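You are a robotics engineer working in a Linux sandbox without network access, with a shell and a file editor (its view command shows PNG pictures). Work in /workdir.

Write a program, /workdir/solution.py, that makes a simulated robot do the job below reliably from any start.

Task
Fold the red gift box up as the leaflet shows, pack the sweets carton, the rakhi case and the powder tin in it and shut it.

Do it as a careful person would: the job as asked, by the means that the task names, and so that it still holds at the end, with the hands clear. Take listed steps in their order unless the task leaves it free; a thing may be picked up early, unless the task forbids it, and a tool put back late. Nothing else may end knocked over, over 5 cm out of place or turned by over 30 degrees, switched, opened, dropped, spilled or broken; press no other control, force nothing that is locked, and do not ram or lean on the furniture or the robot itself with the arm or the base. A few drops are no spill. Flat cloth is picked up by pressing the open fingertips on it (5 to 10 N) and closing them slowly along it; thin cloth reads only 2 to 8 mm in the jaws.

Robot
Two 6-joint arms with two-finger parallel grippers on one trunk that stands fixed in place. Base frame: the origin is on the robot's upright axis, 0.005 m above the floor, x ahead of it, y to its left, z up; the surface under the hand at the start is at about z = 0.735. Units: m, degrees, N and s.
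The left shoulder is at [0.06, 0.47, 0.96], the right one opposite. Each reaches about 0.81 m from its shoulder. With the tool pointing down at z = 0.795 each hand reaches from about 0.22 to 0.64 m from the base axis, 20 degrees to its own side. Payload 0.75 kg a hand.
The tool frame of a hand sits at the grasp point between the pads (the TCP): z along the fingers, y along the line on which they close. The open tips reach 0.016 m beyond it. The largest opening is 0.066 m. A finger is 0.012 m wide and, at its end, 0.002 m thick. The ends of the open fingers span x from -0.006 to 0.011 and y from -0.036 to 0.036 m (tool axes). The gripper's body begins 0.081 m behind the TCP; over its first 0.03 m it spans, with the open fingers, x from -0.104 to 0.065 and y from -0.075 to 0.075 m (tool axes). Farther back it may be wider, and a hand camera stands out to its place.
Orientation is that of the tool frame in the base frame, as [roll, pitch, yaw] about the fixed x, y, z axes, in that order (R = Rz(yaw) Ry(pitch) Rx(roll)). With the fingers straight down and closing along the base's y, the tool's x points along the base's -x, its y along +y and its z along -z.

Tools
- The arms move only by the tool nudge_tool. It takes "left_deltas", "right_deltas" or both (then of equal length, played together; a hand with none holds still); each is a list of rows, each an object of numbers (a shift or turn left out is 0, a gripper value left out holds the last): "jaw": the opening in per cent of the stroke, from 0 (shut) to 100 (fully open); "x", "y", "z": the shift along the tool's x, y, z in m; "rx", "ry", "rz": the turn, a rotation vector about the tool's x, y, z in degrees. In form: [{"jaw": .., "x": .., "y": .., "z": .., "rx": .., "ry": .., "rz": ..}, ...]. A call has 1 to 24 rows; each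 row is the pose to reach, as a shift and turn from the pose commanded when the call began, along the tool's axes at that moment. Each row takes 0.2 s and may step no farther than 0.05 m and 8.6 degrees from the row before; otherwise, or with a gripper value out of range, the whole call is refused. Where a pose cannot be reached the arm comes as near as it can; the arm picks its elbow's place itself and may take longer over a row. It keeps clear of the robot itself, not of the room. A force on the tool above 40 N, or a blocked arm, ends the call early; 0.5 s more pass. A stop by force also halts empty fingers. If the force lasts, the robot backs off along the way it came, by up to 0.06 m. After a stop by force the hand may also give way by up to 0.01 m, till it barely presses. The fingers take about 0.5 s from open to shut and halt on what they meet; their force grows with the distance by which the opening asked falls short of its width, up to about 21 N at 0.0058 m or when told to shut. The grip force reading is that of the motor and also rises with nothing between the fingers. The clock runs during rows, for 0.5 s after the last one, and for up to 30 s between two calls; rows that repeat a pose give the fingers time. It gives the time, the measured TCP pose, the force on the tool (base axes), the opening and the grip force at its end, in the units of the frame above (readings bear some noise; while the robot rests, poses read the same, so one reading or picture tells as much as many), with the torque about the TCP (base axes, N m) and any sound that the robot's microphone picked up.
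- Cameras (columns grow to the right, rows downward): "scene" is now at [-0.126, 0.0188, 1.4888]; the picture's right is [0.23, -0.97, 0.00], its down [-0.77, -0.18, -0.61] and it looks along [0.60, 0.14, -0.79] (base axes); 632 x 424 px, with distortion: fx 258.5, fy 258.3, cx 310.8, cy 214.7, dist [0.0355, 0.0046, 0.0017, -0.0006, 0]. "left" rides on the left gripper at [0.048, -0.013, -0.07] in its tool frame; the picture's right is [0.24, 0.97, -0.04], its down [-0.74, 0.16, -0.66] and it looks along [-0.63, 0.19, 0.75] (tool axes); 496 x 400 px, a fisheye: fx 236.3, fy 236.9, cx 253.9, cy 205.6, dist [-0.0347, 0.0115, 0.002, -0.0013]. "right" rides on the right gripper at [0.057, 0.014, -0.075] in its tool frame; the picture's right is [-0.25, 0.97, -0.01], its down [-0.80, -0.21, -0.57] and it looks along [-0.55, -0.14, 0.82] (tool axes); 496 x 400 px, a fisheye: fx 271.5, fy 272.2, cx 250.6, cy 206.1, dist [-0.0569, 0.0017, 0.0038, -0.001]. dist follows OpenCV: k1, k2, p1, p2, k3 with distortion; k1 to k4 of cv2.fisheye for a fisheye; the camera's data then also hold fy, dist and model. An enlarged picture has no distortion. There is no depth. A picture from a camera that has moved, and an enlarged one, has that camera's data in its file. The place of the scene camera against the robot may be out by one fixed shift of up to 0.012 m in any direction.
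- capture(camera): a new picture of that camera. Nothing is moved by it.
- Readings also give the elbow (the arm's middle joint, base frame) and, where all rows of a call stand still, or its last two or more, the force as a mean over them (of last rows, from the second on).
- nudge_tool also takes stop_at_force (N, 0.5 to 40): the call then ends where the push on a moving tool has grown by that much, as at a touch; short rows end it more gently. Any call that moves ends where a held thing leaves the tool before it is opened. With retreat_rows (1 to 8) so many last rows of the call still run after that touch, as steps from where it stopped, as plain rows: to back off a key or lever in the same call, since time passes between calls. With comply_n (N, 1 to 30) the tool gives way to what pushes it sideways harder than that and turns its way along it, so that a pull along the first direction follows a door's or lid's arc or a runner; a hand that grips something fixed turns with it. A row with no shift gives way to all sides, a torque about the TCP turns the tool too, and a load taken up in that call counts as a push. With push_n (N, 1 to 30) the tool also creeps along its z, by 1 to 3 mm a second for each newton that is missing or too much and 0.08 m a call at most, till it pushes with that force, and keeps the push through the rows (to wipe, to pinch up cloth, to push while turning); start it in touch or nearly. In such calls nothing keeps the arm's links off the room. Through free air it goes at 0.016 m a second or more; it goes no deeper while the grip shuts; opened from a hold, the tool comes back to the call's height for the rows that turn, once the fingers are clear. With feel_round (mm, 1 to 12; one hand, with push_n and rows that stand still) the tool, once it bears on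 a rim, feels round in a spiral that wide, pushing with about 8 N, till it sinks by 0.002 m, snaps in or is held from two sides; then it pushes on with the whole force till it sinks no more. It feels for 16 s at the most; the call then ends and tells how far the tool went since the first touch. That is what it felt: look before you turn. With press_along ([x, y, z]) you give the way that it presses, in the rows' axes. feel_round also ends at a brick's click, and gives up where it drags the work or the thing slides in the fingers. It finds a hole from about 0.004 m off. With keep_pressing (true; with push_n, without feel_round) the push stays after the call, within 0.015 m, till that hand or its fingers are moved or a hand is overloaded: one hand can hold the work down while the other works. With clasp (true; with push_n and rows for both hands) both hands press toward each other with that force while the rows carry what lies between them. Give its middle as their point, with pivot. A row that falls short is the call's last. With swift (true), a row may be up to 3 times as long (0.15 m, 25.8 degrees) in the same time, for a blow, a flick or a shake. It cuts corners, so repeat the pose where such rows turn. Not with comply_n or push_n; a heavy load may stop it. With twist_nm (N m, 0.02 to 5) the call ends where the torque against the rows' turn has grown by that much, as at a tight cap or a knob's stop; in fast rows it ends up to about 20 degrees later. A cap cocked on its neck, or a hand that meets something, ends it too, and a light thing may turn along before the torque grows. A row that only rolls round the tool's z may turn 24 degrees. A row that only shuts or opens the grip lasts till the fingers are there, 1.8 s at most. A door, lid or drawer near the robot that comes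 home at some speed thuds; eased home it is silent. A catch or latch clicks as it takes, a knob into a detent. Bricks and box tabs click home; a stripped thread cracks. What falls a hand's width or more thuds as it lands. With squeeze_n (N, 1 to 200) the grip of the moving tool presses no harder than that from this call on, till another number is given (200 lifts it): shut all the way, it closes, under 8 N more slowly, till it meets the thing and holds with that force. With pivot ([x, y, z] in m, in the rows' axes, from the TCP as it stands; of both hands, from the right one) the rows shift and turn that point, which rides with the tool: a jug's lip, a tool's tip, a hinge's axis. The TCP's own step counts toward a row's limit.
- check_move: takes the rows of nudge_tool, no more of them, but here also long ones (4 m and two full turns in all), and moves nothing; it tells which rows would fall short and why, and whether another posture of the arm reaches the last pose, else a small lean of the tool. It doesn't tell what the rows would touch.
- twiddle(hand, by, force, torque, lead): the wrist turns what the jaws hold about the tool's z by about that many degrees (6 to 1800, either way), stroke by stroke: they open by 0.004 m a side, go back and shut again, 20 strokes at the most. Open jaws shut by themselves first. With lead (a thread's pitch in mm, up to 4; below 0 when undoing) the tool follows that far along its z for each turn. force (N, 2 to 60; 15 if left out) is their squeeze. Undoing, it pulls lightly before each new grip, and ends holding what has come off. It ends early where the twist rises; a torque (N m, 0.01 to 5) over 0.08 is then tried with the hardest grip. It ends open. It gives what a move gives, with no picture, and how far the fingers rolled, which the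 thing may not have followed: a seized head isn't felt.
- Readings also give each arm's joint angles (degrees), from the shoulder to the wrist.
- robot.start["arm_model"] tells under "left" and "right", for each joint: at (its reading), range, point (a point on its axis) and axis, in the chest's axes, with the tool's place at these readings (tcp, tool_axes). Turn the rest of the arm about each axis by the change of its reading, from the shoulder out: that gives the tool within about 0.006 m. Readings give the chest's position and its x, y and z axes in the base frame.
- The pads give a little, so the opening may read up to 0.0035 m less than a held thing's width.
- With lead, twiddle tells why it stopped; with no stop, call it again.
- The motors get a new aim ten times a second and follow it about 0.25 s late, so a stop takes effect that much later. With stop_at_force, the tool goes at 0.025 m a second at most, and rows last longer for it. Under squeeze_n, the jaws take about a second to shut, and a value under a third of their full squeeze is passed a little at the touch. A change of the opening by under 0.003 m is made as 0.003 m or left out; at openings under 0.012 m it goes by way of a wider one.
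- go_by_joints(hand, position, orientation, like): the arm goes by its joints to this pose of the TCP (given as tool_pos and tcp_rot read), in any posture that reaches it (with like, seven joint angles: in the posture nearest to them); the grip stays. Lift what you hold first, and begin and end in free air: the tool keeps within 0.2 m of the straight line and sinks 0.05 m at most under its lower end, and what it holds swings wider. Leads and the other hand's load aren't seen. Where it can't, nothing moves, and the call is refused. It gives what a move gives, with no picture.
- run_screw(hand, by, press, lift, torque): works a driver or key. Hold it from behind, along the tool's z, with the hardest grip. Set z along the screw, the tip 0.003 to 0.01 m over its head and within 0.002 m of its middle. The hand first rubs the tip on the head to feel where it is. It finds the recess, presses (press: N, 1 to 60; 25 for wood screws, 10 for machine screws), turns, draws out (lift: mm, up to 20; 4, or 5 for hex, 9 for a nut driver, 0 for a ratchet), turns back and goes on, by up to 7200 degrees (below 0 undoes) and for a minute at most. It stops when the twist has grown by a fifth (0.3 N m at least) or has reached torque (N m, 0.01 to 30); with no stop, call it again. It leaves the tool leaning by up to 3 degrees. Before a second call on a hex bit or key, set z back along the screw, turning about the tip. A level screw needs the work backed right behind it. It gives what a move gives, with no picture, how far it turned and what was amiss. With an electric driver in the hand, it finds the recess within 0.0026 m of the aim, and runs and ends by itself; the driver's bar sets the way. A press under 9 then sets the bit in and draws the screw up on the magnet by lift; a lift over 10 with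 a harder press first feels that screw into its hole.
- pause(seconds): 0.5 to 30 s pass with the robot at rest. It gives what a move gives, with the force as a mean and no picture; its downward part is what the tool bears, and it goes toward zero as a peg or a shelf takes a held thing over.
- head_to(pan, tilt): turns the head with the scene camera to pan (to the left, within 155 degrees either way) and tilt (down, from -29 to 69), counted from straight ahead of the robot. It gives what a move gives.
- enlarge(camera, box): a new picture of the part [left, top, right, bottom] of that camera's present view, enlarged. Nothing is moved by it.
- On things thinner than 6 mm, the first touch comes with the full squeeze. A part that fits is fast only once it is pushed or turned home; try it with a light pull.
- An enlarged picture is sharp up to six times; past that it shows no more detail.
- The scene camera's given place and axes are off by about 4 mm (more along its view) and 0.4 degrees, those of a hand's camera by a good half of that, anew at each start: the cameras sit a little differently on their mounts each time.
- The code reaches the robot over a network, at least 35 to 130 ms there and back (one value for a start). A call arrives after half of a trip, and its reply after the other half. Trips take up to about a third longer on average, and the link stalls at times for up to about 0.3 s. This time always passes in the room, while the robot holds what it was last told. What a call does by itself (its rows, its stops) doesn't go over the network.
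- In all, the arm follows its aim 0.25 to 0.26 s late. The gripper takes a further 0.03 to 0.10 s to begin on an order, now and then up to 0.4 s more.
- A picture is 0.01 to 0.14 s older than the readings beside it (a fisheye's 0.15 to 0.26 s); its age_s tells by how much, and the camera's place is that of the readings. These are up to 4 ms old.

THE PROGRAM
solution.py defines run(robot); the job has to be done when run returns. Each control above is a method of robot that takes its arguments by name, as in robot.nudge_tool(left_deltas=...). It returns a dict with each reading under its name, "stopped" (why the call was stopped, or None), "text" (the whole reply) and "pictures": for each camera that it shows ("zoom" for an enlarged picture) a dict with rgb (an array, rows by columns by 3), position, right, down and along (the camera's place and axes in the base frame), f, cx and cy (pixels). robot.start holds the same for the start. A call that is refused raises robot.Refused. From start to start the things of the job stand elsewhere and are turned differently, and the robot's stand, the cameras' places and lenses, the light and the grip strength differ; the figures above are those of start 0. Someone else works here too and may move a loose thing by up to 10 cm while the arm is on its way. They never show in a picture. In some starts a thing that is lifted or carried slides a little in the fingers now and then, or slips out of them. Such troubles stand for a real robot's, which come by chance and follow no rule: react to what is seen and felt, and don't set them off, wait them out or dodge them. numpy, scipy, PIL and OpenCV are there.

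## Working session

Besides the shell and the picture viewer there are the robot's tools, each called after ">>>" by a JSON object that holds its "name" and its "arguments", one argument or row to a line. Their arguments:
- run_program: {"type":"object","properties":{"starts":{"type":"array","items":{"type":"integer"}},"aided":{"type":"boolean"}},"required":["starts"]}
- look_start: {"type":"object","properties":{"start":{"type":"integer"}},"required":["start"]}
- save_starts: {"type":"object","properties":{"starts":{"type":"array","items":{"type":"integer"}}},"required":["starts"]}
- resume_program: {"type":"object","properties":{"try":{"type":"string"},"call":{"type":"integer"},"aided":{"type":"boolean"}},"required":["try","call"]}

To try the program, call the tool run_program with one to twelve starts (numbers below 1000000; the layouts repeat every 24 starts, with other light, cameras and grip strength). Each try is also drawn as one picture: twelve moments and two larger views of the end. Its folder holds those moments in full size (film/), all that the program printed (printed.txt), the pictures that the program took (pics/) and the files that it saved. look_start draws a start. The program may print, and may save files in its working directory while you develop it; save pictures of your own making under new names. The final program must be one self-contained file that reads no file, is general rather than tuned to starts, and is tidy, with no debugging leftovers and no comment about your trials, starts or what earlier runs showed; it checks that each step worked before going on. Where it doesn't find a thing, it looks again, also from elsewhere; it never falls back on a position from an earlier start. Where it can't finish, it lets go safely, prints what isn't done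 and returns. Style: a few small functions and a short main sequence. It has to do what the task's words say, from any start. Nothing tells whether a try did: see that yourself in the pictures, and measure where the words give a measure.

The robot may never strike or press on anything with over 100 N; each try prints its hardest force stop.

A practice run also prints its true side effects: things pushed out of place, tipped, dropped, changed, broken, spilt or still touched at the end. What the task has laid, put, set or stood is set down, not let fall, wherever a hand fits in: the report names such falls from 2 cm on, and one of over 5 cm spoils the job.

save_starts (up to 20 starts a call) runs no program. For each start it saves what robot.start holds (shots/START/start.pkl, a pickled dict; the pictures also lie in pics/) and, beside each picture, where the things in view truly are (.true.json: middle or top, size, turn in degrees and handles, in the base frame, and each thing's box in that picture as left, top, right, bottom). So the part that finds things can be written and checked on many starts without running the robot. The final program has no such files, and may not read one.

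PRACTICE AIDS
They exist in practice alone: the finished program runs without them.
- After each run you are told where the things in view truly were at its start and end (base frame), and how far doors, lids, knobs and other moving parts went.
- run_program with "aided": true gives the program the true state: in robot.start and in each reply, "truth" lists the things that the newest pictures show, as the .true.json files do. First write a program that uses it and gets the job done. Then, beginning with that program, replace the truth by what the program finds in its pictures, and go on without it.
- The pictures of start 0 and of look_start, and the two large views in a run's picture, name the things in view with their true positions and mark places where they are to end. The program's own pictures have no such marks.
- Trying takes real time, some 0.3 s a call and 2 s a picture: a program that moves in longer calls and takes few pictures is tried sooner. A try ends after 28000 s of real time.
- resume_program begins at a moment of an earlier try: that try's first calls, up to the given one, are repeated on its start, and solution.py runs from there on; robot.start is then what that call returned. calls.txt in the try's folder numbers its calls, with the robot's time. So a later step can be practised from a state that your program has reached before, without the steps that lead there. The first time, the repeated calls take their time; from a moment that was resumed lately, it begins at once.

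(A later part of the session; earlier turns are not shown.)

>>> {"name": "run_program", "arguments": {
  "starts": [5,6,9,7],
  "aided": true
}}

```text
start 5: the program ran to its end; ended at 891 s after 541 calls; force stops 0; side effects: none; picture: runs/073_start5/film.png
truly, at the start (base frame, m): red gift box middle [0.456, -0.101, 0.742], turned -160.0 degrees; sweets carton middle [0.316, 0.284, 0.759], turned 86.0 degrees; red gift box inside top [0.457, -0.102, 0.743], turned -160.0 degrees; rakhi case middle [0.424, 0.262, 0.758], turned 84.0 degrees; powder tin middle [0.492, 0.232, 0.759], turned 166.0 degrees; red gift box right front ear middle [0.312, -0.046, 0.742], turned to -0.0 degrees (shut 90.0, open 0.0); red gift box front wall middle [0.421, -0.006, 0.742], turned to -0.0 degrees (shut 90.0, open 0.0); small project board middle [0.418, 0.271, 0.745], turned 81.0 degrees; red gift box wall top middle [0.412, 0.02, 0.742], turned to -0.0 degrees (shut 90.0, open 0.0); red gift box right side middle [0.346, -0.141, 0.742], turned to -0.0 degrees (shut 90.0, open 0.0); red gift box inner wall middle [0.402, 0.047, 0.742], turned to -0.0 degrees (shut 90.0, open 0.0); red gift box right back ear middle [0.381, -0.235, 0.742], turned to 0.0 degrees (shut 90.0, open 0.0); red gift box left front ear middle [0.531, 0.035, 0.742], turned to -0.0 degrees (shut 90.0, open 0.0); red gift box back wall middle [0.491, -0.195, 0.742], turned to -0.0 degrees (shut 90.0, open 0.0); red gift box left side middle [0.566, -0.06, 0.742], turned to -0.0 degrees (shut 90.0, open 0.0); red gift box left back ear middle [0.6, -0.154, 0.742], turned to 0.0 degrees (shut 90.0, open 0.0)
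truly, at the end (base frame, m): red gift box middle [0.499, -0.225, 0.742], turned -142.0 degrees; sweets carton middle [0.316, 0.284, 0.759], turned 86.0 degrees; red gift box inside top [0.499, -0.226, 0.743], turned -142.0 degrees; rakhi case middle [0.424, 0.262, 0.758], turned 84.0 degrees; powder tin middle [0.492, 0.232, 0.759], turned 166.0 degrees; red gift box right side middle [0.425, -0.283, 0.768], turned to 84.5 degrees (shut 90.0, open 0.0); red gift box right back ear middle [0.486, -0.362, 0.768], turned to 0.3 degrees (shut 90.0, open 0.0); red gift box right front ear middle [0.402, -0.205, 0.771], turned to 83.9 degrees (shut 90.0, open 0.0); red gift box back wall middle [0.56, -0.305, 0.742], turned to 0.0 degrees (shut 90.0, open 0.0); red gift box inner wall middle [0.445, -0.156, 0.803], turned to 80.3 degrees (shut 90.0, open 0.0); red gift box front wall middle [0.443, -0.154, 0.763], turned to 52.7 degrees (shut 90.0, open 0.0); red gift box wall top middle [0.433, -0.141, 0.786], turned to 10.9 degrees (shut 90.0, open 0.0); red gift box right lid wing middle [0.536, -0.451, 0.742], turned to 0.7 degrees (shut 90.0, open 0.0); red gift box left side middle [0.573, -0.168, 0.768], turned to 84.5 degrees (shut 90.0, open 0.0); red gift box left front ear middle [0.504, -0.127, 0.771], turned to 84.5 degrees (shut 90.0, open 0.0); red gift box left back ear middle [0.634, -0.247, 0.768], turned to -1.1 degrees (shut 90.0, open 0.0)
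truly, parts that move: red gift box right front ear turns from 90 (shut) to 0 (open) degrees: -0 at the start, -11.1 to 141.8 on the way, 83.9 at the end; red gift box front wall turns from 90 (shut) to 0 (open) degrees: -0 at the start, -0.8 to 93.6 on the way, 52.7 at the end; red gift box wall top turns from 90 (shut) to 0 (open) degrees: -0 at the start, -4.2 to 28 on the way, 10.9 at the end; red gift box right side turns from 90 (shut) to 0 (open) degrees: -0 at the start, -0 to 143.1 on the way, 84.5 at the end; red gift box inner wall turns from 90 (shut) to 0 (open) degrees: -0 at the start, -0.3 to 135.6 on the way, 80.3 at the end; red gift box right back ear turns from 90 (shut) to 0 (open) degrees: 0 at the start, -11.1 to 0.3 on the way, 0.3 at the end; red gift box left front ear turns from 90 (shut) to 0 (open) degrees: -0 at the start, -11 to 143.2 on the way, 84.5 at the end; red gift box back wall turns from 90 (shut) to 0 (open) degrees: -0 at the start, -2.3 to 1.8 on the way, 0 at the end

start 6: the program ran to its end; ended at 1230 s after 688 calls; force stops 2, the hardest at 45 N; side effects: none; picture: runs/073_start6/film.png
truly, at the start (base frame, m): red gift box middle [0.384, -0.212, 0.733], turned 138.0 degrees; sweets carton middle [0.593, 0.073, 0.751], turned 70.0 degrees; red gift box inside top [0.383, -0.212, 0.734], turned 138.0 degrees; rakhi case middle [0.523, 0.11, 0.751], turned -126.0 degrees; powder tin middle [0.441, 0.155, 0.751], turned -73.0 degrees; red gift box right side middle [0.296, -0.134, 0.733], turned to 0.0 degrees (shut 90.0, open 0.0); red gift box right front ear middle [0.364, -0.058, 0.733], turned to -0.0 degrees (shut 90.0, open 0.0); red gift box right back ear middle [0.23, -0.209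, 0.733], turned to 0.0 degrees (shut 90.0, open 0.0); red gift box front wall middle [0.451, -0.136, 0.733], turned to -0.0 degrees (shut 90.0, open 0.0); red gift box back wall middle [0.317, -0.287, 0.733], turned to -0.0 degrees (shut 90.0, open 0.0); red gift box wall top middle [0.47, -0.115, 0.733], turned to -0.0 degrees (shut 90.0, open 0.0); red gift box inner wall middle [0.488, -0.094, 0.733], turned to -0.0 degrees (shut 90.0, open 0.0); small project board middle [0.512, 0.127, 0.737], turned -116.0 degrees; red gift box left side middle [0.471, -0.29, 0.733], turned to -0.0 degrees (shut 90.0, open 0.0); red gift box right lid wing middle [0.169, -0.29, 0.733], turned to 0.0 degrees (shut 90.0, open 0.0); red gift box lid middle [0.252, -0.359, 0.733], turned to 0.0 degrees (shut 90.0, open 0.0)
truly, at the end (base frame, m): red gift box middle [0.404, -0.17, 0.733], turned 167.0 degrees; sweets carton middle [0.394, -0.205, 0.744], turned 167.0 degrees; red gift box inside top [0.404, -0.171, 0.734], turned 167.0 degrees; rakhi case middle [0.378, -0.13, 0.744], turned -10.0 degrees; powder tin middle [0.445, -0.15, 0.744], turned 3.0 degrees
truly, parts that move: red gift box right side turns from 90 (shut) to 0 (open) degrees: 0 at the start, 0 to 142.4 on the way, 89.3 at the end; red gift box right front ear turns from 90 (shut) to 0 (open) degrees: -0 at the start, -9.7 to 143.2 on the way, 89.6 at the end; red gift box right back ear turns from 90 (shut) to 0 (open) degrees: 0 at the start, -9.7 to 142.2 on the way, 88 at the end; red gift box front wall turns from 90 (shut) to 0 (open) degrees: -0 at the start, -2.9 to 97.3 on the way, 89.5 at the end; red gift box back wall turns from 90 (shut) to 0 (open) degrees: -0 at the start, -2.4 to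 87.6 on the way, 87.6 at the end; red gift box wall top turns from 90 (shut) to 0 (open) degrees: -0 at the start, -4.1 to 91.3 on the way, 90.3 at the end; red gift box inner wall turns from 90 (shut) to 0 (open) degrees: -0 at the start, -0 to 127.5 on the way, 88.9 at the end; red gift box left side turns from 90 (shut) to 0 (open) degrees: -0 at the start, -0 to 142.3 on the way, 89.3 at the end

start 9: the program ran to its end; ended at 596 s after 349 calls; force stops 0; side effects: none; picture: runs/073_start9/film.png
truly, at the start (base frame, m): red gift box middle [0.404, -0.358, 0.746], turned 167.0 degrees; sweets carton middle [0.528, 0.078, 0.764], turned 127.0 degrees; red gift box inside top [0.404, -0.359, 0.747], turned 167.0 degrees; rakhi case middle [0.475, 0.009, 0.763], turned -14.0 degrees; powder tin middle [0.44, -0.053, 0.764], turned -19.0 degrees; small project board middle [0.48, 0.007, 0.75], turned -25.0 degrees; red gift box back wall middle [0.382, -0.456, 0.746], turned to -0.0 degrees (shut 90.0, open 0.0); red gift box left side middle [0.518, -0.383, 0.746], turned to -0.0 degrees (shut 90.0, open 0.0); red gift box left back ear middle [0.496, -0.481, 0.746], turned to 0.0 degrees (shut 90.0, open 0.0); red gift box front wall middle [0.426, -0.259, 0.746], turned to -0.0 degrees (shut 90.0, open 0.0); red gift box right side middle [0.289, -0.332, 0.746], turned to -0.0 degrees (shut 90.0, open 0.0); red gift box lid middle [0.361, -0.551, 0.746], turned to 0.0 degrees (shut 90.0, open 0.0); red gift box right back ear middle [0.268, -0.43, 0.746], turned to 0.0 degrees (shut 90.0, open 0.0); red gift box left front ear middle [0.54, -0.284, 0.746], turned to -0.0 degrees (shut 90.0, open 0.0); red gift box wall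 top middle [0.432, -0.232, 0.746], turned to -0.0 degrees (shut 90.0, open 0.0); red gift box left lid wing middle [0.465, -0.578, 0.746], turned to 0.0 degrees (shut 90.0, open 0.0)
truly, at the end (base frame, m): red gift box middle [0.393, -0.12, 0.802], turned 158.0 degrees; red gift box inside top [0.393, -0.119, 0.801], turned 158.0 degrees
truly, parts that move: red gift box back wall turns from 90 (shut) to 0 (open) degrees: -0 at the start, -1.4 to 1.7 on the way, 1.7 at the end; red gift box left side turns from 90 (shut) to 0 (open) degrees: -0 at the start, -0 to 143.7 on the way, 89.8 at the end; red gift box left back ear turns from 90 (shut) to 0 (open) degrees: 0 at the start, -12.1 to 1.2 on the way, 1.2 at the end; red gift box front wall turns from 90 (shut) to 0 (open) degrees: -0 at the start, -3.8 to 92 on the way, 89.5 at the end; red gift box right side turns from 90 (shut) to 0 (open) degrees: -0 at the start, -0 to 145 on the way, 89.9 at the end; red gift box lid turns from 90 (shut) to 0 (open) degrees: 0 at the start, -1.2 to 5.3 on the way, 2.5 at the end; red gift box right back ear turns from 90 (shut) to 0 (open) degrees: 0 at the start, -14.9 to 0 on the way, -0.7 at the end; red gift box left front ear turns from 90 (shut) to 0 (open) degrees: -0 at the start, -12.2 to 143.3 on the way, 89.6 at the end

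start 7: the program ran to its end; ended at 1006 s after 583 calls; force stops 1, the hardest at 40 N; side effects: none; picture: runs/073_start7/film.png
truly, at the start (base frame, m): red gift box middle [0.375, -0.298, 0.74], turned -165.0 degrees; sweets carton middle [0.41, 0.031, 0.757], turned -66.0 degrees; red gift box inside top [0.375, -0.299, 0.741], turned -165.0 degrees; rakhi case middle [0.503, -0.005, 0.757], turned 169.0 degrees; powder tin middle [0.579, -0.024, 0.758], turned 164.0 degrees; red gift box right side middle [0.262, -0.329, 0.74], turned to 0.0 degrees (shut 90.0, open 0.0); red gift box back wall middle [0.401, -0.395, 0.74], turned to -0.0 degrees (shut 90.0, open 0.0); red gift box front wall middle [0.348, -0.201, 0.74], turned to -0.0 degrees (shut 90.0, open 0.0); red gift box right back ear middle [0.288, -0.425, 0.74], turned to 0.0 degrees (shut 90.0, open 0.0); red gift box right front ear middle [0.235, -0.231, 0.74], turned to -0.0 degrees (shut 90.0, open 0.0); red gift box wall top middle [0.341, -0.173, 0.74], turned to -0.0 degrees (shut 90.0, open 0.0); red gift box left side middle [0.488, -0.267, 0.74], turned to -0.0 degrees (shut 90.0, open 0.0); red gift box inner wall middle [0.333, -0.146, 0.74], turned to -0.0 degrees (shut 90.0, open 0.0); red gift box left back ear middle [0.514, -0.364, 0.74], turned to 0.0 degrees (shut 90.0, open 0.0); red gift box left front ear middle [0.461, -0.169, 0.74], turned to -0.0 degrees (shut 90.0, open 0.0); red gift box lid middle [0.427, -0.489, 0.74], turned to 0.0 degrees (shut 90.0, open 0.0)
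truly, at the end (base frame, m): red gift box middle [0.34, -0.266, 0.74], turned 178.0 degrees; sweets carton middle [0.341, -0.3, 0.75], turned -2.0 degrees; red gift box inside top [0.34, -0.267, 0.741], turned 178.0 degrees; rakhi case middle [0.314, -0.235, 0.75], turned -92.0 degrees; powder tin middle [0.379, -0.242, 0.751], turned -155.0 degrees; red gift box lid flap middle [0.333, -0.446, 0.913], turned to 60.1 degrees (shut 90.0, open 0.0); red gift box right lid wing middle [0.245, -0.4, 0.847], turned to 84.5 degrees (shut 90.0, open 0.0); red gift box lid middle [0.334, -0.418, 0.833], turned to 18.1 degrees (shut 90.0, open 0.0); red gift box left lid wing middle [0.426, -0.407, 0.847], turned to 79.4 degrees (shut 90.0, open 0.0); red gift box right back ear middle [0.273, -0.337, 0.766], turned to 86.2 degrees (shut 90.0, open 0.0); red gift box back wall middle [0.336, -0.36, 0.757], turned to 39.5 degrees (shut 90.0, open 0.0); red gift box left back ear middle [0.401, -0.342, 0.766], turned to 86.1 degrees (shut 90.0, open 0.0); red gift box right side middle [0.249, -0.262, 0.766], turned to 89.3 degrees (shut 90.0, open 0.0)
truly, parts that move: red gift box right side turns from 90 (shut) to 0 (open) degrees: 0 at the start, 0 to 143.8 on the way, 89.3 at the end; red gift box back wall turns from 90 (shut) to 0 (open) degrees: -0 at the start, -2.3 to 83 on the way, 39.5 at the end; red gift box front wall turns from 90 (shut) to 0 (open) degrees: -0 at the start, -2.3 to 92.2 on the way, 89.5 at the end; red gift box right back ear turns from 90 (shut) to 0 (open) degrees: 0 at the start, -12.6 to 142 on the way, 86.2 at the end; red gift box right front ear turns from 90 (shut) to 0 (open) degrees: -0 at the start, -12.7 to 143.4 on the way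, 89.6 at the end; red gift box wall top turns from 90 (shut) to 0 (open) degrees: -0 at the start, -4.2 to 90.7 on the way, 89.3 at the end; red gift box left side turns from 90 (shut) to 0 (open) degrees: -0 at the start, -0 to 144.5 on the way, 89.2 at the end; red gift box inner wall turns from 90 (shut) to 0 (open) degrees: -0 at the start, -0 to 124.8 on the way, 89.9 at the end
```

```bash
cd /workdir
cat > lm <<'E'
#!/bin/bash
# mishaps with context
./ll $1 ${3:-135} | grep -v "^ !!.*\(stopped\|out of\)\|^ found" | grep -B${2:-2} -A1 "MISHAP\|short" | grep -v "^--"
E
chmod +x lm; for s in 5 9; do echo "## $s"; ./lm 073_start$s 3; done
```

```text
## 5
== saved 32 next step 1 t=45
 look 50 0.87 [465.4 -97.1 19.8] (464, -97, 742, 20, 0) ns 22/17.7
 look 67 0.73 [467.2 -95.6 20. ] (465, -96, 742, 20, 0) ns 37/34.6
MISHAP stopped in row 13 (right hand) the held thing left the tool [rock_s, follow, move]
== saved 76 mishap t=124
 463 {front 93, rim 14, inner 73} (470, -175, 742, 30, 0)
 465 {front 93, rim 14, inner 73} (470, -175, 742, 30, 0)
 look 470 0.33 0.6 [ 472.3 -172.4 30.1] (470, -175, 742, 30, 0) front 91/92.9 rim 90/14.0 inner 90/73.1 fs 90/82.0 ffe 90/109.5 ns 90/8
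MISHAP the left arm fell short [lock_front, latch, press, approach, follow, move]
== saved 471 mishap t=793
 517 {front 90, rim 22, inner 136} (473, -177, 807, 39, 61)
 519 {front 90, rim 22, inner 136} (473, -177, 807, 39, 61)
 look 524 0.1 0.01 [ 560.7 -157.5 -16.7] (473, -177, 807, 39, 61) front 90/90.3 rim 90/22.6 inner 90/135.6
MISHAP the box doesnt look as it should [lock_front, latch, press, approach, look2, look, require]
== saved 524 mishap t=866
 look 534 0.02 0.39 [ 521.3 -251.5 37.7] (499, -225, 742, 38, 0) front 15/? inner 51/? ns 90/84.5
 slide [ 479.4 -188.2] 29
 look 540 0.42 0.37 [ 505.3 -227.5 37.7] (499, -225, 742, 38, 0) front 15/52.7 rim 90/10.9 inner 51/80.3 fs 90/84.5 ffe 90/84.5 ns 90/8
MISHAP the box doesnt look as it should [lock_front, raise_front, make_room, slide, slide, approach, look2, look, require]
== saved 540 mishap t=891
## 9
 319 {front 89, rim 90, inner 73} (370, -258, 746, -9, 0)
 322 {front 90, rim 74, inner 106} (369, -262, 746, -9, 0)
 look 326 0.75 [ 368.6 -261.2 -8.9] (369, -262, 746, -9, 0) front 90/90.0 rim 90/74.2 inner 90/106.1 fs 90/88.8 ffe 90/89.6 ns 89/88.8 
MISHAP the left arm fell short [lock_front, latch, follow, move]
== saved 331 mishap t=574
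 !! 332 heard click, click
 look 343 0.12 0.16 [ 408.6 -101.2 -20.9] (393, -120, 802, -22, 177) front 27/? inner 84/?
MISHAP the box doesnt look as it should [look2, look, require]
== saved 343 mishap t=591
 look 348 0.29 0.28 [504.6 58.8 -26.9] (393, -120, 802, -22, 177) front 36/? inner -3/?
MISHAP the box doesnt look as it should [look2, look, require]
== saved 348 mishap t=594
```

```bash
cd /workdir && wc -l src/*.py && ls
```

```text
  226 src/a_geom.py
  252 src/b_vision.py
   89 src/b_wares.py
  272 src/c_motion.py
   96 src/d_survey.py
  152 src/e_work.py
  334 src/f_fold.py
  178 src/g_pack.py
   39 src/h_main.py
 1638 total
dev
dry
lg
ll
lm
mk
old
pics
rs
runs
shots
solution.py
src
start0
tmp
```

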